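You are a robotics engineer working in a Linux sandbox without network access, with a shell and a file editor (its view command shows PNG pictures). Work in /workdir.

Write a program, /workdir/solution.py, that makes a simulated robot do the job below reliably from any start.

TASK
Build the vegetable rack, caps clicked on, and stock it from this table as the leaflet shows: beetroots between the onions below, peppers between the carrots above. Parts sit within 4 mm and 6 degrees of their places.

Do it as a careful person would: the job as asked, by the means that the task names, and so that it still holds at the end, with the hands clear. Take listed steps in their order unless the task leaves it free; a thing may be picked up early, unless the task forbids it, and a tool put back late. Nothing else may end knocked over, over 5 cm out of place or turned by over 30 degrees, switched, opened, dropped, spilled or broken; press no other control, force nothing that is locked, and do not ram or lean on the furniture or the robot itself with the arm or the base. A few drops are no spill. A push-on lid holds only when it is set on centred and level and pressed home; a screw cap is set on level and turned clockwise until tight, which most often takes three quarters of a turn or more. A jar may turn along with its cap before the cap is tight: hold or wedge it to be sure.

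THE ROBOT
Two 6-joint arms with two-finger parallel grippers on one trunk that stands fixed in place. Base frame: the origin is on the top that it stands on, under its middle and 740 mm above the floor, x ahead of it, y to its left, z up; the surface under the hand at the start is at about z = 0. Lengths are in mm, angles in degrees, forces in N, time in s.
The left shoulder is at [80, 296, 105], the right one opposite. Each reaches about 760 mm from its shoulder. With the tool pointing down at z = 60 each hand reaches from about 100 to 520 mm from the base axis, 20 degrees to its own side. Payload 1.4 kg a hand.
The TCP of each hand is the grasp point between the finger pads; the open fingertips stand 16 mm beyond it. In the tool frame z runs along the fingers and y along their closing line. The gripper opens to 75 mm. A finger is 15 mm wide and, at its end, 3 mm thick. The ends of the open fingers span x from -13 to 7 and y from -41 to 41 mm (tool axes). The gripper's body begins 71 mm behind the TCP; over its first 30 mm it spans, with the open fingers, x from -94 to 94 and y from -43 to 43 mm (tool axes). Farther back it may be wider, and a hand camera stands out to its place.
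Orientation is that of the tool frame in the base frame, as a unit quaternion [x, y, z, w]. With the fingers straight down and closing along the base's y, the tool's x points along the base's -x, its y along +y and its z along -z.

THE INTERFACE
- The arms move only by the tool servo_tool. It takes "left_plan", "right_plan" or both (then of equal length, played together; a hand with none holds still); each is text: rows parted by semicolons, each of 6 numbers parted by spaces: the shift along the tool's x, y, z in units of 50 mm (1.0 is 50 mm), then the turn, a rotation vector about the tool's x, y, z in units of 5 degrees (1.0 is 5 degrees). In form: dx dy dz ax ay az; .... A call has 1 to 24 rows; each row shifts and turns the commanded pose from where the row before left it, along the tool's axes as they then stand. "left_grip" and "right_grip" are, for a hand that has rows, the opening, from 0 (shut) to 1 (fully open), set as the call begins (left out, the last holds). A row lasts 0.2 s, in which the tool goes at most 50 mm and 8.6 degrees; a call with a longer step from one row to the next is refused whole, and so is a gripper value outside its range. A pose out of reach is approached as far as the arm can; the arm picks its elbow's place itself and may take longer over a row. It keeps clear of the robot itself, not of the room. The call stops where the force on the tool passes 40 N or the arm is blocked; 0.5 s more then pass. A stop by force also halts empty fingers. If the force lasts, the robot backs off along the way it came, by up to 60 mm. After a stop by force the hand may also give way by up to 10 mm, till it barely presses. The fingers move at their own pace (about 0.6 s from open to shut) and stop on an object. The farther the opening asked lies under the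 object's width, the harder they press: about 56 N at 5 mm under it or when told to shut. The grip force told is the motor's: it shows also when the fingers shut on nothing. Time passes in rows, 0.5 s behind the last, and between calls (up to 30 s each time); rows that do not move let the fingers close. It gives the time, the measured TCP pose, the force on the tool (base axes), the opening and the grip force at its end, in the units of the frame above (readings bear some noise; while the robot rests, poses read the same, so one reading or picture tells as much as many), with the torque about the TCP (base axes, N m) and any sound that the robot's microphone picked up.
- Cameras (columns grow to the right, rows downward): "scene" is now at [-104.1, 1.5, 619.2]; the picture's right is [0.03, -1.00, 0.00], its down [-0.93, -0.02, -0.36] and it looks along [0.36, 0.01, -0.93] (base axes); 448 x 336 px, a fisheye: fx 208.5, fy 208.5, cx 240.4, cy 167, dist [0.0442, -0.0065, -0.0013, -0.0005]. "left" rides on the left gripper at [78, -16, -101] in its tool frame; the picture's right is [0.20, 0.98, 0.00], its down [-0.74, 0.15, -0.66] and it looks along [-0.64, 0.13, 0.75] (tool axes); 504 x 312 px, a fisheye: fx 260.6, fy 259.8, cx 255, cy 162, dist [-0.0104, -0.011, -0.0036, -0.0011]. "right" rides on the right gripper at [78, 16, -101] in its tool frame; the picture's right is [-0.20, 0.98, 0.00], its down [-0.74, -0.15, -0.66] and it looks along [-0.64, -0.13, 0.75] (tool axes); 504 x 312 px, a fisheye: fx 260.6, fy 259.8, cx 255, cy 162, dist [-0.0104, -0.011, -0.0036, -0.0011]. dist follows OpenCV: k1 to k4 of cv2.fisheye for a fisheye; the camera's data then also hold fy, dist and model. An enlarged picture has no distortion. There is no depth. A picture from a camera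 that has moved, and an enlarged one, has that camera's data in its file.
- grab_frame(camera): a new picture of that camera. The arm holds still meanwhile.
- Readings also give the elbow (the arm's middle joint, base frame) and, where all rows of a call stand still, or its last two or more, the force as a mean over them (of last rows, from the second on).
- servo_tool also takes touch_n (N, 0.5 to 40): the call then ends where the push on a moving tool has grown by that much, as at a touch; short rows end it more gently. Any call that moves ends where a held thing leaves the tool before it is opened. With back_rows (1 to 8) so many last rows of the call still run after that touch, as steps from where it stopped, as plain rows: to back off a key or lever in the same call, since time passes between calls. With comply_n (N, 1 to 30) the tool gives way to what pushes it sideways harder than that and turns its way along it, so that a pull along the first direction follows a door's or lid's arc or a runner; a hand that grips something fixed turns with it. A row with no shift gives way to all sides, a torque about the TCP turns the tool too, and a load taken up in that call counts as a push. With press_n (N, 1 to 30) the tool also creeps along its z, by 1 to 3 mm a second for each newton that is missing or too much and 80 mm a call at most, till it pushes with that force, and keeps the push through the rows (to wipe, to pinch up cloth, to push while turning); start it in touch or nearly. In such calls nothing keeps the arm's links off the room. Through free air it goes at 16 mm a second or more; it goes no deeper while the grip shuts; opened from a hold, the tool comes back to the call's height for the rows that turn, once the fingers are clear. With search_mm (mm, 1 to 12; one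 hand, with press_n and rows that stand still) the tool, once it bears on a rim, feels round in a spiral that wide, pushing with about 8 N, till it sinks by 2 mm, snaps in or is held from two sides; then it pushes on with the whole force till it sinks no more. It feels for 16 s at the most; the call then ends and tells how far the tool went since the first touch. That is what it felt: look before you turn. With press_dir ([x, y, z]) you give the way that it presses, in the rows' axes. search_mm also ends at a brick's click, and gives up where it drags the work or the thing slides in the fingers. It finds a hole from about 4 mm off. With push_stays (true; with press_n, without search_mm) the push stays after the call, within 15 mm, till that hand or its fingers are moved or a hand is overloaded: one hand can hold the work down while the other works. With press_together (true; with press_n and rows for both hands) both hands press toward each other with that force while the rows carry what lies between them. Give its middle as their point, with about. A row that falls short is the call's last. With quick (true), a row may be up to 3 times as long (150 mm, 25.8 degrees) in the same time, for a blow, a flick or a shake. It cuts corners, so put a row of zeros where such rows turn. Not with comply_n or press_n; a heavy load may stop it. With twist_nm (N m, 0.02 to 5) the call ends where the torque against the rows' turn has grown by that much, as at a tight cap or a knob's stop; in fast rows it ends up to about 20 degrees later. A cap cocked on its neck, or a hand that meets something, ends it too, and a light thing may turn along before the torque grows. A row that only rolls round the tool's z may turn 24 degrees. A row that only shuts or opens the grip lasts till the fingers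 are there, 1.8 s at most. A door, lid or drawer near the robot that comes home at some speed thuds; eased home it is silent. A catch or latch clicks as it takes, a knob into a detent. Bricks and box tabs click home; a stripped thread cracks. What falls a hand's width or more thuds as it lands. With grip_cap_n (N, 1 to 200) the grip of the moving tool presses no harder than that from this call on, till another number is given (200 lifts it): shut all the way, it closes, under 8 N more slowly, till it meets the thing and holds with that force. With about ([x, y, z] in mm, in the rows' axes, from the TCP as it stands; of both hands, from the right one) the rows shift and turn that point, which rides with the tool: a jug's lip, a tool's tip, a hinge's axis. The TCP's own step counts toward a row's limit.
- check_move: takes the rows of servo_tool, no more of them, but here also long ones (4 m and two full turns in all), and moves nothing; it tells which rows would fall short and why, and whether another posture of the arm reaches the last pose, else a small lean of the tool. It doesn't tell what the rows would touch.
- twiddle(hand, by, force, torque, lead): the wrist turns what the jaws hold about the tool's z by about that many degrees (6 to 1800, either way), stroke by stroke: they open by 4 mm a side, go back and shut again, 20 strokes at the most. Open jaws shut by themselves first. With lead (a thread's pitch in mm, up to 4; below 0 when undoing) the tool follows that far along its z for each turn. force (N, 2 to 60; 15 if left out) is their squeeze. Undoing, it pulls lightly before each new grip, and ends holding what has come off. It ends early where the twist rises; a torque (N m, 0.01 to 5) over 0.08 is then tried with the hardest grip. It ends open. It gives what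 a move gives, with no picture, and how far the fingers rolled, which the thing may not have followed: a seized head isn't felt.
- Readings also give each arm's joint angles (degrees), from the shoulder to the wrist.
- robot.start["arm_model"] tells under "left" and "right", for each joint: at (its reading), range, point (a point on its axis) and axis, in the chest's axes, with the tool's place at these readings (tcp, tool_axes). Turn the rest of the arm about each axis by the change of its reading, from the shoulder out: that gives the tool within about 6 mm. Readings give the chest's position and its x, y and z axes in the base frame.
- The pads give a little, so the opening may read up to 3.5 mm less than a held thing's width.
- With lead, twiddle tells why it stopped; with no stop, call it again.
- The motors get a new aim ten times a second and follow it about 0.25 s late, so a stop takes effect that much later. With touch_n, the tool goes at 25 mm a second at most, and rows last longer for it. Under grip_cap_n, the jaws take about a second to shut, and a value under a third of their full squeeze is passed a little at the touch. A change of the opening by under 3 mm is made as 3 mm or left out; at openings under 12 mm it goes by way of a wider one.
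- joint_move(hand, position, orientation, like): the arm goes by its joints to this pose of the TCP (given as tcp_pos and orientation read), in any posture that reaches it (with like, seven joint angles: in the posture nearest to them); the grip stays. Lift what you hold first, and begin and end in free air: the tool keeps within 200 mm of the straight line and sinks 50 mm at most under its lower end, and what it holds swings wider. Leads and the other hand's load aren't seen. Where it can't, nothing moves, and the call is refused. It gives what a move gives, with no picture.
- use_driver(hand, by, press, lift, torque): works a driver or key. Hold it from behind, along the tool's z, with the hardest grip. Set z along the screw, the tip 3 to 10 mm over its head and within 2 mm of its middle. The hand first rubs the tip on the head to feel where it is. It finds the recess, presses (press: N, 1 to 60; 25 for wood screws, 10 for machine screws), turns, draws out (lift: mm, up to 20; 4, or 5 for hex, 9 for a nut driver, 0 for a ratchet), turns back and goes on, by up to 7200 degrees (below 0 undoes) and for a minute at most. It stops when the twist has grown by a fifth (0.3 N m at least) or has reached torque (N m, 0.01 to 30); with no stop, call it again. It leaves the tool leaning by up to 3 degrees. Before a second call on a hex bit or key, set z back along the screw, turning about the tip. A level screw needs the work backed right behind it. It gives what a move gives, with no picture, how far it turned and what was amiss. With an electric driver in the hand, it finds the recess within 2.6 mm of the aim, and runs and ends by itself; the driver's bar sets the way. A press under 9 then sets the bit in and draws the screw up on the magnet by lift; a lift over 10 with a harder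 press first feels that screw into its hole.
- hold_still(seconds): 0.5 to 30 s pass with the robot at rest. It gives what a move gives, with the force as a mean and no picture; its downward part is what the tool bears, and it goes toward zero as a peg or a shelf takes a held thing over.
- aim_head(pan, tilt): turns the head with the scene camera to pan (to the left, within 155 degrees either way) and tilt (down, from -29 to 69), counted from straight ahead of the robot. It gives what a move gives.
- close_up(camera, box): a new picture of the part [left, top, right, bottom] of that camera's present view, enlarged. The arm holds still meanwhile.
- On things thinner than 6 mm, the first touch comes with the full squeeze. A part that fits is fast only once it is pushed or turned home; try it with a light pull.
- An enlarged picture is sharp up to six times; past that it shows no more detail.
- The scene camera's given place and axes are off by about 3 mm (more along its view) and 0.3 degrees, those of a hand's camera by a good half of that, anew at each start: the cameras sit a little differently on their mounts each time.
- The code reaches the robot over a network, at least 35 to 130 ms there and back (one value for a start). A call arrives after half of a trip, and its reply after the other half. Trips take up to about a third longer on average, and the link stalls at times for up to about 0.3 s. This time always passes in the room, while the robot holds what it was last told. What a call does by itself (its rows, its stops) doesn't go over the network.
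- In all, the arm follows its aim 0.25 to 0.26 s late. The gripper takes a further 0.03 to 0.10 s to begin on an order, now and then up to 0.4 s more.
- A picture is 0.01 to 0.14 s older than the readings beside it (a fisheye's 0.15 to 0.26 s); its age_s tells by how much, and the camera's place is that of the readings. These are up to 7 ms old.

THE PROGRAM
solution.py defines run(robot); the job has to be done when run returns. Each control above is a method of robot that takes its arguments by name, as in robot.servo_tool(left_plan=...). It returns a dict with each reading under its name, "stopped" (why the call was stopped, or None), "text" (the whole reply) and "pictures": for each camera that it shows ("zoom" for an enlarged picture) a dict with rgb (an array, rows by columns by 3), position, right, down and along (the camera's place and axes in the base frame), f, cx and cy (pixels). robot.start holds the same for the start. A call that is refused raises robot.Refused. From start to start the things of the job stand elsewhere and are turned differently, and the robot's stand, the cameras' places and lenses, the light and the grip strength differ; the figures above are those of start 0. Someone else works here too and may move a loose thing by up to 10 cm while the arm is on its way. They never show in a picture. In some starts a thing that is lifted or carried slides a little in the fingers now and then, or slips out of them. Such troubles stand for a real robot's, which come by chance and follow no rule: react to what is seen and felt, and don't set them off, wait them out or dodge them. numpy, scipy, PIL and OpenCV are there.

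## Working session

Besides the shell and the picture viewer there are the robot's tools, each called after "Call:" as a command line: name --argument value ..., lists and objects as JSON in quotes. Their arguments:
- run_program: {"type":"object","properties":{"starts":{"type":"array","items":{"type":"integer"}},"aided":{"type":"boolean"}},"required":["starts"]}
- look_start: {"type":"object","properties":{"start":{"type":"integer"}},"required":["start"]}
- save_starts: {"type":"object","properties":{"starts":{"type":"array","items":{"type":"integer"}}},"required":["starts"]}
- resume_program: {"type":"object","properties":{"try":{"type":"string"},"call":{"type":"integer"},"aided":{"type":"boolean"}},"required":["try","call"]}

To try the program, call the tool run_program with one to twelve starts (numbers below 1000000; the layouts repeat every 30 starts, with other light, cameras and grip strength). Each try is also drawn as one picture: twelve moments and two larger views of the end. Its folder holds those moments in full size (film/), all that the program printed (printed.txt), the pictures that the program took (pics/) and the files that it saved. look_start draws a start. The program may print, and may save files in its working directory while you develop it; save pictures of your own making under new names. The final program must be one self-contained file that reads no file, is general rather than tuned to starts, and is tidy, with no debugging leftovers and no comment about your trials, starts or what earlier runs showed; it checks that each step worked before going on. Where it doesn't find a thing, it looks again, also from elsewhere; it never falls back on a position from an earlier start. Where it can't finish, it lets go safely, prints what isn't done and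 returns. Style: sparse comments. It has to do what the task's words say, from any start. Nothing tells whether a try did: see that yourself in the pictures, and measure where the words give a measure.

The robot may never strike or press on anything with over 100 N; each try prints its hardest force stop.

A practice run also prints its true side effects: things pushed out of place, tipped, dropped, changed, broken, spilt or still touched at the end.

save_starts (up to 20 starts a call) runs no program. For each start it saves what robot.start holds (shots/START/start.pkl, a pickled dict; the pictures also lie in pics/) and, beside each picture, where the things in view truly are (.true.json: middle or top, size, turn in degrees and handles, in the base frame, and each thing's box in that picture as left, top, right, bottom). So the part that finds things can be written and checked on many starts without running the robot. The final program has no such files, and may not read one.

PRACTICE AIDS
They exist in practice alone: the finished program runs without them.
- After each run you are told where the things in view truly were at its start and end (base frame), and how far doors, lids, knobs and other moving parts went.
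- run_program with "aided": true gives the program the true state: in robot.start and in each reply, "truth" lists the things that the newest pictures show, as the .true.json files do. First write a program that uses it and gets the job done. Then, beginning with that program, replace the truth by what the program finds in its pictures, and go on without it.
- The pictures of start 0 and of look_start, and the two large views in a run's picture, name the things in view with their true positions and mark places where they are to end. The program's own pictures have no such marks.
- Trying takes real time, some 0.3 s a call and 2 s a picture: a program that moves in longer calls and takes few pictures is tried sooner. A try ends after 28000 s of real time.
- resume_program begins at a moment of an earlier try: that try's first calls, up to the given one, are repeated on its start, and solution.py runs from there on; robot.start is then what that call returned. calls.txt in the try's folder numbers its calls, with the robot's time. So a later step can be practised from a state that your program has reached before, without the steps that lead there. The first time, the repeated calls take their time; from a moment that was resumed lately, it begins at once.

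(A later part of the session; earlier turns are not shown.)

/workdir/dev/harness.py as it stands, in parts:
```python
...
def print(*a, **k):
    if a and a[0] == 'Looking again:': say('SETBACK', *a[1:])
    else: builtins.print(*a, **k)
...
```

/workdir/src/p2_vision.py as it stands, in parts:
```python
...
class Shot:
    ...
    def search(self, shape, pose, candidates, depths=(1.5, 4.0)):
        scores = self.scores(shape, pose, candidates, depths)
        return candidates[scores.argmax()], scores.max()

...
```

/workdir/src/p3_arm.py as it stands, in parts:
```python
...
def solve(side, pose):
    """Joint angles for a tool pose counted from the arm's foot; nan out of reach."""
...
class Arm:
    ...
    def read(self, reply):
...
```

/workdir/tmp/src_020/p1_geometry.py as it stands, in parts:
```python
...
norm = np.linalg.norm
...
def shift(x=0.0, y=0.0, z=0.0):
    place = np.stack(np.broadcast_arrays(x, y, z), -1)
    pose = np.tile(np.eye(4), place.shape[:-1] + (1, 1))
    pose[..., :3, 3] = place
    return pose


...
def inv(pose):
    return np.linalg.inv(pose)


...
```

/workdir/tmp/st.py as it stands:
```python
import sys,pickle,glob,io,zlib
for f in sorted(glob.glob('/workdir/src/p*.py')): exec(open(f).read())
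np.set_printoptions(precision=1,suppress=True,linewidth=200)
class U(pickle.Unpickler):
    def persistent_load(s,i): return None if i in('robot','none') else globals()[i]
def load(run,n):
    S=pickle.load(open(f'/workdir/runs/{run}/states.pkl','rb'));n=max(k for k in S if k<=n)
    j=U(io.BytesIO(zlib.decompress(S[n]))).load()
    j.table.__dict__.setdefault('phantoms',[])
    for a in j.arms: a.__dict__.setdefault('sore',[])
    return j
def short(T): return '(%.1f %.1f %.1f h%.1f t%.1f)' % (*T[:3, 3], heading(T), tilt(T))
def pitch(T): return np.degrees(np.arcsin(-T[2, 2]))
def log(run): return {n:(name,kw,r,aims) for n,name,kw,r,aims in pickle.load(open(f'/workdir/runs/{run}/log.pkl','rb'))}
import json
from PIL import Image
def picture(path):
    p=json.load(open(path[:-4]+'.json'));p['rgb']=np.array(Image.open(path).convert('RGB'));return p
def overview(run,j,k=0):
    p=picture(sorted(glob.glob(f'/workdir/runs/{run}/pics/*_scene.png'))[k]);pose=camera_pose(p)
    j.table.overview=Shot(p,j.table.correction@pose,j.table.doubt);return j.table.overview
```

```bash
cd /workdir; awk '{n=substr($1,2)+0} (n>=328 && n<=470)' runs/023_start30/log.txt | sed 's/array//g' | cut -c1-190 | grep -v -E 'route|fit (green|yellow|cap|onion|carrot|holder|beet|pepp)|^\[[0-9]+ [0-9]+s\]    (green|holder|cap|onion|beetroot|pepper|carrot|tray|room|yellow)' | head -130
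```

```text
[329 514s]    post (225.5 353.1 6.0 h178.4 t0.0) 0.92
[329 514s]    post (285.4 351.4 5.9 h178.4 t0.0) 0.92
[329 514s]    post (405.4 348.1 5.9 h178.4 t0.0) 0.89
[329 514s]    post (345.4 349.7 5.9 h178.4 t0.0) 0.86
[329 514s] SNAP 329
[329 514s] TAKE left post (225.5 353.1 6.0 h178.4 t0.0) -> (334.3 -211.6 12.4 h-62.5 t0.0) slot cost 1.1 1.9 pitch 45 45 [  9 -48 138  62 126  47] [62 39 58 37 89  0]
[332 531s]    fit post cam504 m0.99 (227.6 355.6 5.7 h178.4 t0.5) moved [ 2.1  2.6 -0.3  0.2  0.4  0. ] sd [1.6 1.7 1.1 0.3 0.2 0. ]
[332 531s]    recheck post (227.6 355.6 5.7 h178.4 t0.5) ([225.0, 350.0, 101.0], ([-3.3, -5.3,  0.3]), -91.0, 0)
[333 533s]    slide z150 err [-1.7  0.6  1.3  0.   0.1 -0.3] F [ 0.5 -2.6 -0.1] open 42.0
[334 535s]    slide z128 err [-1.4 -0.2  1.2  0.1 -0.  -0.1] F [ 0.  -2.8  2.7] open 42.0
[336 538s]    settle err [-0.3 -0.4  1.4 -0.  -0.7 -0.2] F [ 1.7  0.3 -1.3]
[338 540s]    fingers 0 -> 13.5 55.7
[339 543s]    slide z175 err [ 1.6 -0.2 -0.5 -0.  -0.4  0.2] F [-0.6 -0.6 -2.6] open 13.5 part [ 2.4 -0.2 -0.5]
[339 543s] SNAP 339
[344 552s]    fit post cam504 m0.94 (330.8 -197.7 76.1 h-61.7 t1.7) moved [-2.5  6.6 -0.4  0.7  0.5  0.1] sd [2.  2.8 1.3 1.3 0.9 1. ]
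[345 552s]    fit post cam448 m1.00 (337.6 -201.2 78.9 h-61.4 t0.7) moved [ 6.8 -3.5  2.8 -1.5 -1.4  0.3] sd [1.5 0.8 1.9 0.2 0.3 1. ]
[345 552s]    gauge (337.6 -201.2 78.9 h-61.4 t0.7) grip moved [ 4.4  3.1  2.4 -0.8 -0.9  0.5] TRUE ([335.0, -202.0, 175.0], ([-1.4, -0.7,  1.1]), 159.0, 0) (([ 0.7, -1.8, -0.5]),)
[349 558s] SETBACK the hand is held up
[349 558s] SNAP 349
[349 558s] RECOVER
[372 571s]    post (285.8 351.7 5.9 h178.4 t0.0) 0.90
[372 571s]    post (405.8 348.4 5.9 h178.4 t0.0) 0.87
[372 571s]    post (345.8 350.0 5.9 h178.4 t0.0) 0.87
[372 571s] SNAP 372
[378 586s]    fit post cam504 m0.94 (332.8 -206.8 81.5 h-52.9 t0.1) moved [-4.   6.1 -0.1  0.5  0.7  0.1] sd [2.  2.  1.2 1.  1.  1. ]
[379 586s]    fit post cam448 m1.00 (339.1 -210.2 84.7 h-52.7 t2.0) moved [ 6.3 -3.4  3.2 -1.5 -1.5  0.2] sd [1.6 0.8 2.  0.3 0.5 1. ]
[379 586s]    gauge (339.1 -210.2 84.7 h-52.7 t2.0) grip moved [ 2.3  2.7  3.2 -1.1 -0.8  0.3] TRUE ([336.0, -209.0, 180.0], ([-0.8, -1.3,  0.3]), 168.0, 1) (([ 0.7, -1.8, -0.5]),)
[384 594s]    settle err [ 0.9 -0.3  2.1 -0.3 -0.2  0.1] F [-1.6  3.2 -2.2] part [ 1.3 -1.   2.1]
[385 594s]    fit post cam504 m0.96 (327.9 -208.8 64.5 h-52.6 t1.7) moved [-4.8  6.6 -1.9  0.3  0.8  0.1] sd [2.2 2.2 1.3 1.1 1.1 1. ]
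[386 594s]    fit post cam448 m1.00 (334.2 -213.6 66.7 h-52.4 t0.6) moved [ 6.2 -4.7  2.2 -1.6 -1.7  0.2] sd [1.6 0.9 2.1 0.3 0.5 1. ]
[386 594s]    gauge (334.2 -213.6 66.7 h-52.4 t0.6) grip moved [ 2.1  1.2  0.8 -1.3 -1.   0.5] TRUE ([333.0, -213.0, 160.0], ([-0.6, -0.3, -1.7]), 169.0, 1) (([ 0.7, -1.8, -0.5]),)
[386 594s] SETBACK out of reach
[386 594s] SNAP 386
[386 594s] RECOVER
[407 605s]    post (285.5 351.4 5.9 h178.4 t0.0) 0.91
[407 605s]    post (405.4 348.1 5.9 h178.4 t0.0) 0.88
[407 605s]    post (345.5 349.7 5.9 h178.4 t0.0) 0.87
[407 605s] SNAP 407
[412 620s]    fit post cam504 m0.94 (333.7 -202.4 70.8 h-72.3 t1.3) moved [-2.7  7.9 -1.5  0.7  0.9  0.2] sd [1.5 3.2 1.5 1.5 0.7 1. ]
[413 620s]    fit post cam448 m1.00 (340.0 -207.1 74.3 h-72.1 t0.9) moved [ 6.3 -4.7  3.5 -1.6 -1.1  0.2] sd [1.6 0.8 2.  0.2 0.3 1. ]
[413 620s]    gauge (340.0 -207.1 74.3 h-72.1 t0.9) grip moved [ 3.6  3.2  1.9 -0.9 -0.3  0.3] TRUE ([337.0, -208.0, 170.0], ([-1.5, -1.4,  0.7]), 149.0, 0) (([ 0.8, -1.7, -0.5]),)
[418 630s]    settle err [ 1.3 -0.3 -6.7  0.4  0.1  0.1] F [ 3.  -5.2  3.8] part [ 1.2  0.6 -6.7]
[419 630s]    fit post cam504 m0.92 (329.0 -208.1 57.6 h-72.6 t1.9) moved [-2.3  6.2 -1.3  0.2  0.7  0.1] sd [1.1 2.1 0.9 1.2 0.6 1. ]
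[420 630s]    fit post cam448 m1.00 (333.1 -209.7 60.8 h-72.4 t1.2) moved [ 4.2 -1.6  3.2 -0.5 -0.5  0.2] sd [1.6 0.9 1.8 0.2 0.4 1. ]
[420 630s]    gauge (333.1 -209.7 60.8 h-72.4 t1.2) grip moved [ 2.6  3.8  2.5 -0.4  0.2  0.4] TRUE ([333.0, -212.0, 157.0], ([-1.1, -0.6,  1.2]), 149.0, 1) (([ 0.8, -1.7, -0.5]),)
[425 638s]    settle err [ 0.2  0.4  1.6 -0.3 -0.1  0.1] F [ 1.  -0.8  1.7] part [ 0.5 -0.2  1.6]
[426 638s]    fit post cam504 m0.91 (328.9 -208.2 66.0 h-72.7 t1.1) moved [-2.8  7.6 -0.8  0.9  0.9  0.2] sd [1.5 3.1 1.8 1.5 0.7 1. ]
[427 638s]    fit post cam448 m1.00 (333.3 -211.8 69.5 h-72.5 t0.2) moved [ 4.4 -3.5  3.5 -1.1 -0.7  0.1] sd [1.6 0.9 2.1 0.2 0.3 1. ]
[427 638s]    gauge (333.3 -211.8 69.5 h-72.5 t0.2) grip moved [ 2.1  3.5  2.7 -0.3  0.2  0.4] TRUE ([332.0, -212.0, 165.0], ([-1.1, -0.5,  0.5]), 149.0, 0) (([ 0.8, -1.7, -0.5]),)
[431 644s]    settle err [-0.2 -0.   0.2  0.1 -0.  -0. ] F [ 3.2 -6.4  2.8] part [-0.2  0.1  0.2]
[431 644s]    from [-0.2  0.1 55.2  0.1 -0.  -0. ]
[432 647s]    slide z176 err [ 1.3 -1.1  3.7 -0.5 -0.5  0.1] F [ 4.8 -6.   3.8] open 13.5 part [ 2.3 -2.1  3.7]
[432 647s] LOWERED False [ 2.3 -2.1 45.7 -0.5 -0.5  0.1]
[436 648s]    fit post cam504 m0.93 (331.7 -206.7 74.8 h-72.6 t0.3) moved [-2.6  7.3 -2.   0.4  0.8  0.1] sd [1.5 3.1 1.3 1.4 0.7 1. ]
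[437 648s]    fit post cam448 m1.00 (335.7 -212.4 77.0 h-72.5 t0.8) moved [ 4.  -5.8  2.2 -0.8 -0.7  0.1] sd [1.5 0.8 2.  0.2 0.3 1. ]
[437 648s]    gauge (335.7 -212.4 77.0 h-72.5 t0.8) grip moved [ 1.4  1.6  0.3 -0.4  0.1  0.2] TRUE ([332.0, -211.0, 175.0], ([-2.7,  0.5,  3. ]), 149.0, 0) (([ 0.3, -1.9, -0.5]),)
[442 656s]    settle err [-1.   0.4  3.9 -0.2 -0.1 -0.1] F [ 0.8 -1.3  0.1] part [-0.7 -0.   3.9]
[443 656s]    fit post cam504 m0.93 (329.1 -205.3 69.0 h-72.7 t1.0) moved [-2.9  7.9 -2.2  0.5  0.9  0.1] sd [1.3 2.7 1.  1.3 0.6 1. ]
[444 656s]    fit post cam448 m1.00 (333.3 -209.7 71.9 h-72.6 t0.0) moved [ 4.2 -4.4  2.9 -0.7 -0.6  0.1] sd [1.4 0.8 1.9 0.2 0.3 1. ]
[444 656s]    gauge (333.3 -209.7 71.9 h-72.6 t0.0) grip moved [ 1.8  2.6  1.3 -0.3  0.2  0.3] TRUE ([331.0, -210.0, 169.0], ([-2.4, -0.3,  2.1]), 149.0, 0) (([ 0.3, -1.9, -0.5]),)
[449 664s]    settle err [ 0.  -1.6 -1.2 -0.1 -0.1 -0.1] F [ 1.3 -0.3 -0.6] part [ 0.3 -1.8 -1.2]
[450 664s]    fit post cam504 m0.94 (329.5 -208.2 64.1 h-72.7 t1.4) moved [-3.2  7.9 -0.9  1.   1.1  0.2] sd [1.5 3.1 1.5 1.5 0.7 1. ]
[451 664s]    fit post cam448 m1.00 (333.5 -212.1 66.7 h-72.5 t0.1) moved [ 4.  -4.   2.6 -1.3 -0.8  0.2] sd [1.5 0.8 2.  0.2 0.3 1. ]
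[451 664s]    gauge (333.5 -212.1 66.7 h-72.5 t0.1) grip moved [ 1.6  3.2  1.8 -0.3  0.3  0.5] TRUE ([332.0, -213.0, 163.0], ([-1.5, -1.1,  1.3]), 149.0, 0) (([ 0.3, -1.9, -0.5]),)
[456 673s]    settle err [-1.1  0.1 -3.5  0.3  0.3 -0.2] F [-3.9  6.8 -3.7] part [-1.6  0.7 -3.5]
[456 673s]    from [-1.6  0.7 51.5  0.3  0.3 -0.2]
[457 674s]    slide z177 err [ 1.7 -1.6 -0.3 -0.2 -0.5 -0.1] F [ 4.1 -6.7  2.4] open 13.3 part [ 2.7 -2.  -0.3]
[458 676s]    slide z169 err [ 1.  -1.2  2.5 -0.4 -0.5 -0.1] F [ 4.9 -7.8  2.5] open 13.3 part [ 2.1 -2.2  2.6]
[459 678s]    slide z157 err [ 1.3 -1.4  2.6 -0.3 -0.5 -0. ] F [ 4.8 -7.7  2. ] open 13.3 part [ 2.4 -2.   2.6]
[460 681s]    slide z143 err [ 0.8 -1.4  3.2 -0.4 -0.5 -0.1] F [ 4.4 -6.7  3.1] open 13.3 part [ 1.9 -2.2  3.3]
[460 681s] LOWERED True [ 1.9 -2.2 11.3 -0.4 -0.5 -0.1]
[462 682s]    fingers 29.8 -> 29.3 0.0
[463 685s]    slide z192 err [-0.7 -0.8 -0.7  0.2 -0.  -0. ] F [ 1.8 -6.   2.2] open 29.3
[464 685s]    fit post cam448 m1.00 (334.7 -212.3 13.2 h87.5 t0.1) moved [ 0.5 -0.7  0.6 -0.   0.1 -0. ] sd [1.2 0.7 1.3 0.3 0.6 1. ]
[464 685s] PLACED post (334.2 -211.6 12.6 h87.5 t0.0) local [0. 0. 0.] misfit 0.00 TRUE (([0.1, 0.6, 0. ]), 149.0, 0)
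[464 685s] SNAP 464
[464 685s] TAKE left post (285.5 351.4 5.9 h178.4 t0.0) -> (234.3 -207.3 12.6 h-52.5 t0.0) slot cost 0.4 1.0 pitch 45 45 [ -9 -44 140  40  97   7] [ 75  30  73  35 105  17]
[468 695s]    fit post cam504 m0.95 (284.4 352.1 5.7 h178.4 t0.1) moved [-1.   0.7 -0.2  0.1  0.  -0. ] sd [1.8 1.4 1.3 0.2 0.3 0. ]
[468 695s]    recheck post (284.4 352.1 5.7 h178.4 t0.1) ([285.0, 348.0, 101.0], ([ 0.5, -3.9,  0.3]), -91.0, 0)
[469 697s]    slide z144 err [-0.7 -0.5 -1.5 -0.2  0.5  0.1] F [ 0.  -3.7  1.9] open 42.4
[470 699s]    slide z128 err [-1.3 -0.6 -2.8 -0.2  0.5  0. ] F [-0.1 -2.   2.4] open 42.4
```

```bash
cd /workdir; cat > tmp/l1.py <<'EOF'
exec(open('/workdir/tmp/st.py').read())
run,name,a,b=sys.argv[1],sys.argv[2],int(sys.argv[3]),int(sys.argv[4])
L=log(run); side=1 if name=='left' else -1; foot=shift(60,300*side)
np.set_printoptions(precision=2)
for n in range(a,b):
    call,kw,r,aims=L[n]
    if name+'_joint angles' not in r: print(n,call); continue
    aim=solve(side,inv(foot)@L[n+1][3][side<0]); q=np.delete(r[name+'_joint angles'],2)
    print(n,call,len(kw.get(name+'_plan','').split(';')),'q',q,'aim-q',aim-q,'F',r[name+'_ft_force'],r[name+'_tcp_pos'])
EOF
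python3 tmp/l1.py 023_start30 left 340 352;  python3 tmp/l1.py 023_start30 left 374 388; python3 tmp/l1.py 023_start30 left 412 432
```

```text
340 servo_tool 20 q [ 41.9   0.5  68.9  70.7 103.5  34. ] aim-q [-0.    0.54 -0.83  0.19 -0.54 -0.37] F [-1.9, 2.7, -4.1] [336.2, 72.4, 302.8]
341 servo_tool 19 q [61.8 45.9 29.6 57.2 89.4  2.2] aim-q [ 0.29  0.75 -0.78 -0.7  -0.17 -0.54] F [-3.4, 6.6, -3.7] [331.0, -211.4, 212.6]
342 close_up
343 grab_frame
344 grab_frame
345 close_up
346 servo_tool 6 q [62.2 48.8 26.5 57.1 88.5  2.2] aim-q [ 0.19 -0.46  1.52 -1.23 -0.56 -0.11] F [-0.8, 2.5, -1.5] [328.9, -223.2, 204.8]
347 servo_tool 3 q [62.2 48.6 28.3 56.2 88.5  2.2] aim-q [-0.12 -1.37  0.83 -0.73 -0.69 -0.1 ] F [3.9, -5.7, 3.1] [329.1, -223.2, 197.9]
348 servo_tool 3 q [62.2 48.1 28.9 56.3 88.4  2.2] aim-q [-0.12 -1.26 -0.11  0.16 -0.68 -0.1 ] F [1.9, -4.1, 0.1] [328.2, -221.7, 198.2]
349 servo_tool 3 q [62.1 47.9 26.  57.9 88.3  2.2] aim-q [-0.02 -1.18  2.43 -1.31 -0.12 -0.1 ] F [-1.4, 3.6, -3.2] [328.1, -219.5, 214.5]
350 servo_tool 3 q [62.  46.9 29.5 57.2 88.9  2.2] aim-q [-0.25 -1.56  0.97 -0.68  0.41 -0.09] F [3.4, -6.3, 3.2] [328.5, -214.4, 204.2]
351 joint_move 1 q [62.  46.7 29.7 57.1 89.   2.2] aim-q [-0.25 -1.36  0.77 -0.58  0.31 -0.09] F [6.7, -11.9, 5.8] [328.4, -214.1, 204.4]
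374 servo_tool 17 q [51.8 27.9 52.  32.9 91.8  8.4] aim-q [ 0.34  0.8  -0.93  0.3   0.27  0.35] F [-2.9, 6.1, -4.8] [417.5, -155.7, 307.6]
375 servo_tool 9 q [63.5 47.9 25.5 58.3 96.9  9.6] aim-q [ 0.4   0.73 -0.75  0.62  0.65  0.44] F [0.7, 0.3, 0.4] [331.9, -217.0, 217.9]
376 close_up
377 grab_frame
378 grab_frame
379 close_up
380 servo_tool 7 q [63.9 51.2 21.9 60.3 97.1 10.5] aim-q [ 0.22 -0.14  0.96 -0.63 -0.21  0.3 ] F [-1.5, 4.7, -2.8] [329.6, -222.1, 202.8]
381 servo_tool 3 q [63.9 50.3 24.8 58.8 96.8 10.4] aim-q [-0.06 -0.47 -0.83  0.21 -0.33 -0.43] F [0.5, -0.2, -0.9] [329.4, -221.9, 196.6]
382 servo_tool 3 q [63.9 49.9 25.5 58.3 96.9 10.4] aim-q [-0.06  0.84 -2.36  1.12  0.04 -0.04] F [-1.2, 3.0, -3.2] [329.7, -222.0, 196.9]
383 servo_tool 3 q [63.8 51.9 21.5 60.5 96.8 10.4] aim-q [ 0.04 -0.76  1.24 -0.68  0.14 -0.04] F [1.5, -1.4, 1.9] [330.5, -222.7, 197.9]
384 servo_tool 3 q [63.8 50.7 23.  59.6 96.9 10.4] aim-q [ 0.04 -0.59  0.57 -0.18  0.43 -0.05] F [-1.6, 3.2, -2.2] [329.9, -221.8, 202.2]
385 grab_frame
386 close_up
387 servo_tool 3 q [63.7 48.3 27.1 57.5 97.2 10. ] aim-q [-0.21 -1.08 -0.58 -0.02 -0.32 -0.42] F [3.2, -7.2, 2.1] [331.1, -218.9, 204.8]
412 grab_frame
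413 close_up
414 servo_tool 7 q [60.6 49.6 26.9 57.4 80.8 -6.5] aim-q [ 0.29  0.72 -2.68  1.41 -0.55  0.53] F [4.7, -6.1, 3.1] [329.2, -222.5, 194.9]
415 servo_tool 3 q [60.6 50.1 25.4 58.7 80.8 -6.2] aim-q [ 0.06  0.36 -1.58  0.52 -0.18  0.32] F [-0.7, 3.8, -0.7] [328.2, -220.9, 195.4]
416 servo_tool 7 q [60.6 49.2 25.6 58.8 80.5 -6.3] aim-q [ 0.06  0.04 -2.18  0.58 -0.32 -0.47] F [-0.9, 1.1, -1.1] [326.9, -219.2, 203.1]
417 servo_tool 5 q [60.6 49.8 23.8 58.7 80.7 -6.4] aim-q [ 0.06  0.68 -0.69  0.26  0.4  -0.02] F [-2.9, 5.1, -2.3] [329.0, -222.1, 208.8]
418 servo_tool 7 q [60.6 49.4 27.2 57.3 80.9 -6.4] aim-q [ 0.06  1.23 -2.24  2.13 -0.22 -0.02] F [3.0, -5.2, 3.8] [329.0, -221.8, 194.9]
419 grab_frame
420 close_up
421 servo_tool 5 q [60.5 48.  30.  55.5 80.8 -6.5] aim-q [ 0.16 -1.24  0.85 -0.82 -0.06 -0.09] F [4.6, -6.5, 3.1] [330.0, -221.2, 195.4]
422 servo_tool 3 q [60.7 47.3 31.4 54.6 80.9 -6.5] aim-q [ 0.22 -0.94 -0.15 -0.32 -0.16 -0.09] F [0.1, -0.1, -2.3] [328.2, -221.9, 195.3]
423 servo_tool 5 q [60.6 47.1 29.4 56.1 80.7 -6.5] aim-q [ 0.03 -1.14  0.37 -0.28 -0.34 -0.09] F [-1.1, 2.0, -2.5] [327.5, -219.6, 206.1]
424 servo_tool 3 q [60.6 46.4 31.8 54.3 80.8 -6.5] aim-q [ 0.03 -0.83 -0.53 -0.06 -0.04 -0.09] F [1.7, -3.6, 0.7] [328.2, -221.0, 202.3]
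425 servo_tool 7 q [60.6 46.4 31.7 54.4 80.8 -6.5] aim-q [ 0.03  1.3  -1.66  1.14 -0.04 -0.09] F [1.0, -0.8, 1.7] [327.9, -220.4, 203.0]
426 grab_frame
427 close_up
428 servo_tool 3 q [60.7 47.6 30.3 55.6 80.8 -6.5] aim-q [-0.15  0.14  0.12 -0.12 -0.11 -0.12] F [2.0, -3.0, 2.5] [327.9, -220.9, 196.6]
429 servo_tool 7 q [60.6 46.7 30.9 54.7 80.7 -6.6] aim-q [-0.29 -1.18  0.75 -0.51 -0.37 -0.02] F [-4.4, 7.5, -5.5] [328.7, -220.9, 203.5]
430 servo_tool 3 q [60.5 46.7 30.9 54.7 80.7 -6.6] aim-q [ 0.04 -1.31  1.15 -0.69 -0.03 -0.02] F [2.6, -3.8, 1.2] [328.9, -220.9, 204.0]
431 servo_tool 3 q [60.6 46.6 31.6 54.6 80.7 -6.6] aim-q [-0.06 -1.42  0.85 -0.89 -0.03 -0.02] F [3.2, -6.4, 2.8] [328.2, -220.4, 201.3]
```

```bash
cd /workdir; awk '{n=substr($1,2)+0} (n>=505 && n<=790)' runs/023_start48/log.txt | sed 's/array//g' | cut -c1-170 | grep -E 'TAKE|SETB|HUNT|fit cap|   cap|fingers|recheck|TEXT|missing' | head -100
```

```text
[505 772s]    fingers 23.3 -> 22.8 0.0
[518 782s]    cap (413.6 104.4 0.0 h0.0 t0.0) 0.92
[518 782s]    cap (417.6 150.5 0.0 h0.0 t0.0) 0.91
[518 782s]    cap (419.6 34.1 0.0 h0.0 t0.0) 0.90
[518 782s]    cap (373.5 -10.0 0.0 h0.0 t0.0) 0.72
[518 782s]    room [([830.,   0.,   0.]), ([   0. , -516.9,    0. ]), ([ 612.3, -150. ,  119.9])] missing {}
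[518 782s] TAKE right cap (373.5 -10.0 0.0 h0.0 t0.0) -> (260.2 -42.5 190.1 h27.3 t0.2) slot cost 3.0 5.0 pitch 60 60 [ 41  21 108  22  85  -7] [ 55  -3  90  66 102  25]
[521 794s]    fit cap cam504 m1.00 (372.6 -7.0 -0.1 h-0.0 t0.1) moved [-0.9  3.  -0.1  0.1  0.  -0. ] sd [1.8 1.7 0.4 0.3 0.3 0. ]
[521 794s]    recheck cap (372.6 -7.0 -0.1 h-0.0 t0.1) None
[526 802s]    fingers 0 -> 0.0 39.0
[526 802s] SETBACK the fingers missed the cap
[528 803s]    fingers 12.0 -> 12.0 0.0
[542 814s]    cap (413.6 104.4 0.0 h0.0 t0.0) 0.93
[542 814s]    cap (417.6 150.5 0.0 h0.0 t0.0) 0.91
[542 814s]    cap (419.6 34.1 0.0 h0.0 t0.0) 0.90
[542 814s]    cap (372.6 -7.0 -0.1 h-0.0 t0.1) 0.72
[542 814s]    room [([830.,   0.,   0.]), ([   0. , -516.9,    0. ]), ([ 612.3, -150. ,  119.9])] missing {}
[542 814s] TAKE right cap (413.6 104.4 0.0 h0.0 t0.0) -> (259.8 -42.7 190.2 h27.3 t0.2) slot cost 3.2 5.2 pitch 60 60 [ 47  45  70  36  83 -11] [ 55  -3  91  66 102  25]
[545 827s]    fit cap cam504 m1.00 (412.6 106.9 -0.1 h0.0 t0.1) moved [-1.   2.6 -0.1 -0.1 -0.1  0. ] sd [1.8 2.  0.4 0.3 0.3 0. ]
[545 827s]    recheck cap (412.6 106.9 -0.1 h0.0 t0.1) None
[550 835s]    fingers 0 -> 21.2 51.7
[556 843s]    fit cap cam504 m0.67 (262.1 -41.0 216.8 h27.6 t0.7) moved [ 0.1 -0.1  0.1  0.3 -0.5 -0. ] sd [1.9 0.9 1.1 1.  1.5 1. ]
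[557 843s]    fit cap cam448 m0.40 (261.4 -42.7 217.3 h27.5 t0.7) moved [-0.7 -0.6  0.4 -0.1  0.1 -0. ] sd [1.  0.4 0.9 1.  1.4 1. ]
[560 847s]    fit cap cam504 m0.67 (260.0 -41.9 207.6 h27.3 t0.2) moved [ 0.  -0.3  0.1  0.2 -0.5 -0.1] sd [1.9 0.9 1.1 1.  1.5 1. ]
[561 847s]    fit cap cam448 m0.40 (258.2 -43.3 208.1 h27.3 t0.5) moved [-0.9 -0.7  0.5 -0.2  0.2 -0. ] sd [0.9 0.4 0.9 1.  1.4 1. ]
[567 856s] TEXT heard: snap
[570 861s]    fingers 32.7 -> 32.2 0.0
[572 864s]    fit cap cam448 m0.70 (260.3 -42.9 190.6 h107.3 t0.3) moved [ 0.5 -0.1  0.4 -0.2 -0.1  0. ] sd [1.  0.4 1.2 0.7 1.  1. ]
[572 864s] TAKE left cap (372.6 -7.0 -0.1 h-0.0 t0.1) -> (164.3 -72.4 190.6 h-72.7 t0.2) slot cost 3.1 6.0 pitch 60 60 [ 42  23 104  25  81 -15] [74  8 78 64 90  2]
[577 879s]    fit cap cam504 m0.00 (372.6 -7.0 -0.1 h-0.0 t0.1) moved [0. 0. 0. 0. 0. 0.] sd [5.  5.  0.4 0.3 0.3 0. ]
[578 879s]    fit cap cam448 m0.00 (372.6 -7.0 -0.1 h-0.0 t0.1) moved [0. 0. 0. 0. 0. 0.] sd [5.  5.  0.4 0.3 0.3 0. ]
[578 879s] SETBACK the cap is not where it was
[591 887s]    cap (260.0 -42.5 190.2 h107.4 t0.2) 0.93 placed [0. 0. 0.] misfit 0.00 TRUE (([ 1.2, -0.6,  0.5]), 136.0, 0)
[591 887s]    cap (417.6 150.5 0.0 h0.0 t0.0) 0.91
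[591 887s]    cap (417.6 34.1 0.0 h0.0 t0.0) 0.85
[591 887s]    room [([830.,   0.,   0.]), ([   0. , -516.9,    0. ]), ([ 612.3, -150. ,  119.9])] missing {'cap': 1}
[591 887s] HUNT
[594 900s]    cap (260.0 -42.5 190.2 h107.4 t0.2) 0.93 placed [0. 0. 0.] misfit 0.00 TRUE None
[594 900s]    cap (417.6 150.5 0.0 h0.0 t0.0) 0.91
[594 900s]    cap (417.6 34.1 0.0 h0.0 t0.0) 0.85
[594 900s]    cap (386.7 54.6 0.0 h0.0 t0.0) 0.71
[594 900s]    room [([830.,   0.,   0.]), ([   0. , -516.9,    0. ]), ([ 612.3, -150. ,  119.9])] missing {}
[594 900s] TAKE left cap (417.6 150.5 0.0 h0.0 t0.0) -> (164.5 -72.4 190.5 h-72.6 t0.2) slot cost 3.0 6.0 pitch 60 60 [ 23  12 119  20  91   3] [74  8 78 64 90  2]
[599 918s]    fit cap cam504 m1.00 (417.0 151.4 -0.1 h-0.0 t0.1) moved [-0.6  0.9 -0.1  0.1 -0.   0. ] sd [1.9 1.4 0.4 0.3 0.3 0. ]
[599 918s]    recheck cap (417.0 151.4 -0.1 h-0.0 t0.1) None
[603 924s]    fingers 0 -> 21.2 51.0
[611 937s]    fit cap cam504 m0.63 (162.6 -70.6 219.7 h-73.1 t0.3) moved [-0.  -0.1 -1.2  0.1  0.  -0. ] sd [0.9 1.9 1.  1.6 1.  1. ]
[612 937s]    fit cap cam448 m0.00 (162.5 -71.0 220.4 h-73.1 t0.3) moved [0. 0. 0. 0. 0. 0.] sd [1.  2.  1.1 1.6 1.  1. ]
[616 941s]    fit cap cam504 m0.60 (163.9 -72.2 206.3 h-72.8 t0.9) moved [-0.2 -0.5 -1.3  0.5  0.3 -0. ] sd [0.9 1.9 1.1 1.6 1.  1. ]
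[617 941s]    fit cap cam448 m0.00 (163.6 -72.3 207.9 h-72.8 t0.2) moved [0. 0. 0. 0. 0. 0.] sd [1.4 3.5 2.1 2.4 1.2 1. ]
[624 954s] TEXT heard: snap
[627 959s]    fingers 32.7 -> 32.2 0.1
[629 962s]    fit cap cam448 m0.73 (164.5 -72.7 190.0 h107.3 t0.2) moved [-0.1 -0.3 -0.2 -0.3 -0.1 -0.1] sd [0.8 0.4 1.3 0.8 0.9 1. ]
[629 962s] TAKE right cap (417.6 34.1 0.0 h0.0 t0.0) -> (89.0 169.1 190.6 h107.4 t0.1) slot cost 3.8 6.9 pitch 55 55 [ 50  48  62  63 124  78] [ 82  25  57  65  75 -21]
[634 978s]    fit cap cam504 m0.30 (402.0 46.4 0.1 h-0.0 t0.0) moved [12.5 -4.4  0.1 -0.   0.  -0. ] sd [2.1 1.6 0.4 0.3 0.3 0. ]
[635 978s]    fit cap cam448 m0.00 (389.4 50.8 0.0 h0.0 t0.0) moved [0. 0. 0. 0. 0. 0.] sd [5.  5.  0.4 0.3 0.3 0. ]
[635 978s] SETBACK the cap is not where it was
[648 986s]    cap (259.4 -42.7 190.1 h107.2 t0.2) 0.93 placed [0. 0. 0.] misfit 0.00 TRUE None
[648 986s]    cap (163.8 -72.2 190.4 h107.2 t0.2) 0.91 placed [0. 0. 0.] misfit 0.00 TRUE None
[648 986s]    cap (417.6 34.1 0.0 h0.0 t0.0) 0.89
[648 986s]    cap (386.7 54.6 0.0 h0.0 t0.0) 0.71
[648 986s]    room [([830.,   0.,   0.]), ([   0. , -516.9,    0. ]), ([ 612.3, -150. ,  119.9])] missing {}
[648 986s] TAKE right cap (417.6 34.1 0.0 h0.0 t0.0) -> (89.2 169.6 190.5 h107.2 t0.2) slot cost 3.8 6.9 pitch 55 55 [ 50  48  62  63 124  78] [ 82  26  57  65  75 -20]
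[651 999s]    fit cap cam504 m0.33 (399.8 47.4 0.1 h-0.0 t0.0) moved [10.4 -3.4  0.1 -0.   0.  -0. ] sd [2.  1.6 0.4 0.3 0.3 0. ]
[652 999s]    fit cap cam448 m0.00 (389.4 50.8 0.0 h0.0 t0.0) moved [0. 0. 0. 0. 0. 0.] sd [5.  5.  0.4 0.3 0.3 0. ]
[652 999s] SETBACK the cap is not where it was
[664 1008s]    cap (259.7 -42.4 190.0 h107.2 t0.2) 0.93 placed [0. 0. 0.] misfit 0.00 TRUE None
[664 1008s]    cap (164.2 -71.9 190.3 h107.2 t0.2) 0.91 placed [0. 0. 0.] misfit 0.00 TRUE None
[664 1008s]    cap (417.6 34.1 0.0 h0.0 t0.0) 0.89
[664 1008s]    room [([830.,   0.,   0.]), ([   0. , -516.9,    0. ]), ([ 612.3, -150. ,  119.9])] missing {'cap': 1}
[664 1008s] HUNT
[712 1155s]    cap (259.7 -42.4 190.0 h107.2 t0.2) 0.93 placed [0. 0. 0.] misfit 0.00 TRUE None
[712 1155s]    cap (164.2 -71.9 190.3 h107.2 t0.2) 0.91 placed [0. 0. 0.] misfit 0.00 TRUE None
[712 1155s]    cap (417.6 34.1 0.0 h0.0 t0.0) 0.89
[712 1155s]    room [([830.,   0.,   0.]), ([   0. , -516.9,    0. ]), ([ 612.3, -150. ,  119.9])] missing {'cap': 1}
[712 1155s] TAKE right cap (417.6 34.1 0.0 h0.0 t0.0) -> (89.6 169.8 190.3 h107.2 t0.2) slot cost 3.6 6.7 pitch 55 55 [ 37  34  88  31  67 -37] [ 82  26  57  65  75 -20]
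[717 1172s]    fit cap cam504 m1.00 (418.0 37.0 -0.1 h0.0 t0.0) moved [ 0.3  2.8 -0.1  0.   0.   0. ] sd [1.5 2.1 0.4 0.3 0.3 0. ]
[717 1172s]    recheck cap (418.0 37.0 -0.1 h0.0 t0.0) ([423.0, 32.0, 9.0], ([ 5. , -5. ,  0.1]), -79.0, 0)
[723 1181s]    fingers 0 -> 21.4 51.0
[732 1197s]    fit cap cam504 m0.67 (91.2 170.7 209.9 h107.2 t1.8) moved [ 0.5 -0.4  0.1 -0.2 -0.4 -0.1] sd [0.7 2.1 1.  1.4 0.9 1. ]
[733 1197s]    fit cap cam448 m0.00 (92.4 170.5 209.5 h107.1 t1.8) moved [0. 0. 0. 0. 0. 0.] sd [0.8 2.1 1.1 1.4 0.9 1. ]
[737 1202s]    fit cap cam504 m0.67 (88.3 169.9 206.4 h107.2 t0.2) moved [ 0.6 -1.  -0.2 -0.4 -0.4 -0.1] sd [0.7 2.1 1.  1.4 0.9 1. ]
[738 1202s]    fit cap cam448 m0.00 (87.2 169.6 206.3 h107.3 t0.3) moved [0. 0. 0. 0. 0. 0.] sd [0.8 2.2 1.1 1.4 0.9 1. ]
[740 1203s]    fit cap cam504 m0.67 (90.0 169.9 206.6 h107.2 t0.1) moved [ 0.6 -0.9 -0.2 -0.1 -0.2 -0. ] sd [0.7 2.1 1.  1.4 0.9 1. ]
[741 1203s]    fit cap cam448 m0.00 (88.5 169.6 206.4 h107.4 t0.1) moved [0. 0. 0. 0. 0. 0.] sd [0.8 2.2 1.1 1.4 0.9 1. ]
[750 1218s] TEXT heard: snap
[753 1225s]    fingers 32.9 -> 33.4 0.0
[755 1227s]    fit cap cam448 m0.77 (89.7 170.1 189.7 h107.1 t0.4) moved [ 0.5  0.4  0.4  0.1 -0.2 -0. ] sd [0.6 0.7 1.3 0.9 0.8 1. ]
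[755 1227s] SETBACK a cap is not to be found
[770 1237s]    cap (259.5 -42.5 190.0 h107.2 t0.1) 0.93 placed [0. 0. 0.] misfit 0.00 TRUE (([-0. , -1.3,  0.5]), 135.0, 0)
[770 1237s]    cap (164.0 -72.1 189.9 h107.2 t0.1) 0.91 placed [0. 0. 0.] misfit 0.00 TRUE (([-0.6, -0.7,  0.5]), -122.0, 0)
[770 1237s]    cap (89.2 169.6 190.3 h107.2 t0.1) 0.89 placed [0. 0. 0.] misfit 0.00 TRUE (([-0.3,  0.3,  0.5]), -52.0, 0)
[770 1237s]    room [([830.,   0.,   0.]), ([   0. , -516.9,    0. ]), ([ 612.3, -150. ,  119.9])] missing {'cap': 1}
[770 1237s] HUNT
[783 1285s]    cap (259.5 -42.5 190.0 h107.2 t0.1) 0.93 placed [0. 0. 0.] misfit 0.00 TRUE None
[783 1285s]    cap (164.0 -72.1 189.9 h107.2 t0.1) 0.91 placed [0. 0. 0.] misfit 0.00 TRUE None
[783 1285s]    cap (89.2 169.6 190.3 h107.2 t0.1) 0.89 placed [0. 0. 0.] misfit 0.00 TRUE None
[783 1285s]    cap (386.3 48.6 0.0 h0.0 t0.0) 0.84
[783 1285s]    room [([830.,   0.,   0.]), ([   0. , -516.9,    0. ]), ([ 612.3, -150. ,  119.9])] missing {}
[783 1285s] TAKE left cap (386.3 48.6 0.0 h0.0 t0.0) -> (184.7 199.2 190.4 h-42.8 t0.1) slot cost 3.4 7.6 pitch 55 55 [ 35  14 118  14  81 -12] [ 35 -43 115  74  85  -6]
```

```bash
cd /workdir; python3 - <<'EOF'
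import re,glob,numpy as np
np.set_printoptions(precision=1,suppress=True,linewidth=200)
num=lambda s:np.array([float(x) for x in re.findall(r'-?\d+\.?\d*',s)])
for f in sorted(glob.glob('runs/02*/log.txt')):
    kind=None;out=[]
    for l in open(f):
        m=re.search(r'TAKE \w+ (\w+) ',l)
        if m: kind=m[1]; first=True
        m=re.search(r'^\[(\d+).*gauge \((.*?)\) grip moved (\[.*?\])',l)
        if m and first:
            g=num(m[3]); first=False
            if np.linalg.norm(g[:3])>5 or np.linalg.norm(g[3:])>(5.5 if kind in('pepper',) else 4): out.append(f'{m[1]}:{kind}{g}')
    print(f[5:-8],*out)
EOF
python3 tmp/acc2.py '023*' | grep -A6 carrot
```

```text
020_start0
020_start18
020_start2
020_start23
021_start0 127:carrot[ 0.2 -5.9 -2.7  4.1  0.3 -2.1]
021_start18
021_start2 453:yellow[ 3.6 -1.5 -3.7 -0.5 -0.2  0. ] 601:cap[ 0.8  0.3 -4.1 -0.6  4.6  0.2]
021_start23 468:yellow[-4.8  0.5 -2.3 -0.7  0.1  0.2] 683:carrot[ 1.4  3.2 -1.6  0.9 -3.7 -1.8]
021_start25 589:carrot[ 3.9  1.3  0.9  1.4 -5.  -1. ] 710:pepper[ 3.1 -4.6 -1.  -2.4 -1.3 -0.1]
021_start4 93:post[-1.5 -0.1  5.9 -0.3 -0.1 -0. ]
021_start5
021_start9 120:post[ 3.8  3.1  1.9  0.  -0.5  0.4]
022_start0
022_start2
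022_start4
022_start5
023_start30 345:post[ 4.4  3.1  2.4 -0.8 -0.9  0.5] 487:post[ 3.7 -4.4 -3.3 -1.4 -2.   0.5] 578:post[ 4.2 -0.6  2.7  0.2 -0.3  0.1]
023_start32 671:cap[ 2.4  0.5 -2.7 -4.5  4.9 -0.5]
023_start34 362:post[-4.4  1.5 -4.8  0.2  0.6  0.1]
023_start39
023_start45 303:carrot[ 0.6  2.5 -2.7  6.3 -0.1  0.5] 797:carrot[ 0.4 -2.6 -8.   5.5  1.6  1.5]
023_start48 318:post[-0.4  5.5  4.4 -0.1 -0.9  0.1]
023_start51 808:carrot[ 0.6 -5.5  0.6 -2.7 -0.4 -1.2]
023_start55
carrot 17
   prior mean [ 0.19 -0.95 -0.29] rms [1.19 1.94 0.92]
   hand mean [ 0.78 -0.83  0.2 ] rms [1.46 2.19 1.74]
   head mean [0.39 0.05 0.9 ] rms [1.37 0.63 2.19]
   settle mean [-0.17  0.09 -0.61] rms [0.52 0.43 0.85]
   final mean [ 0.3  -0.15  1.24] rms [1.07 0.67 1.77]
   good head 13 [1.22 1.72 1.25 0.99 0.65 1.57] poor [2.06 3.27 2.78 2.19 0.56 3.52]
```

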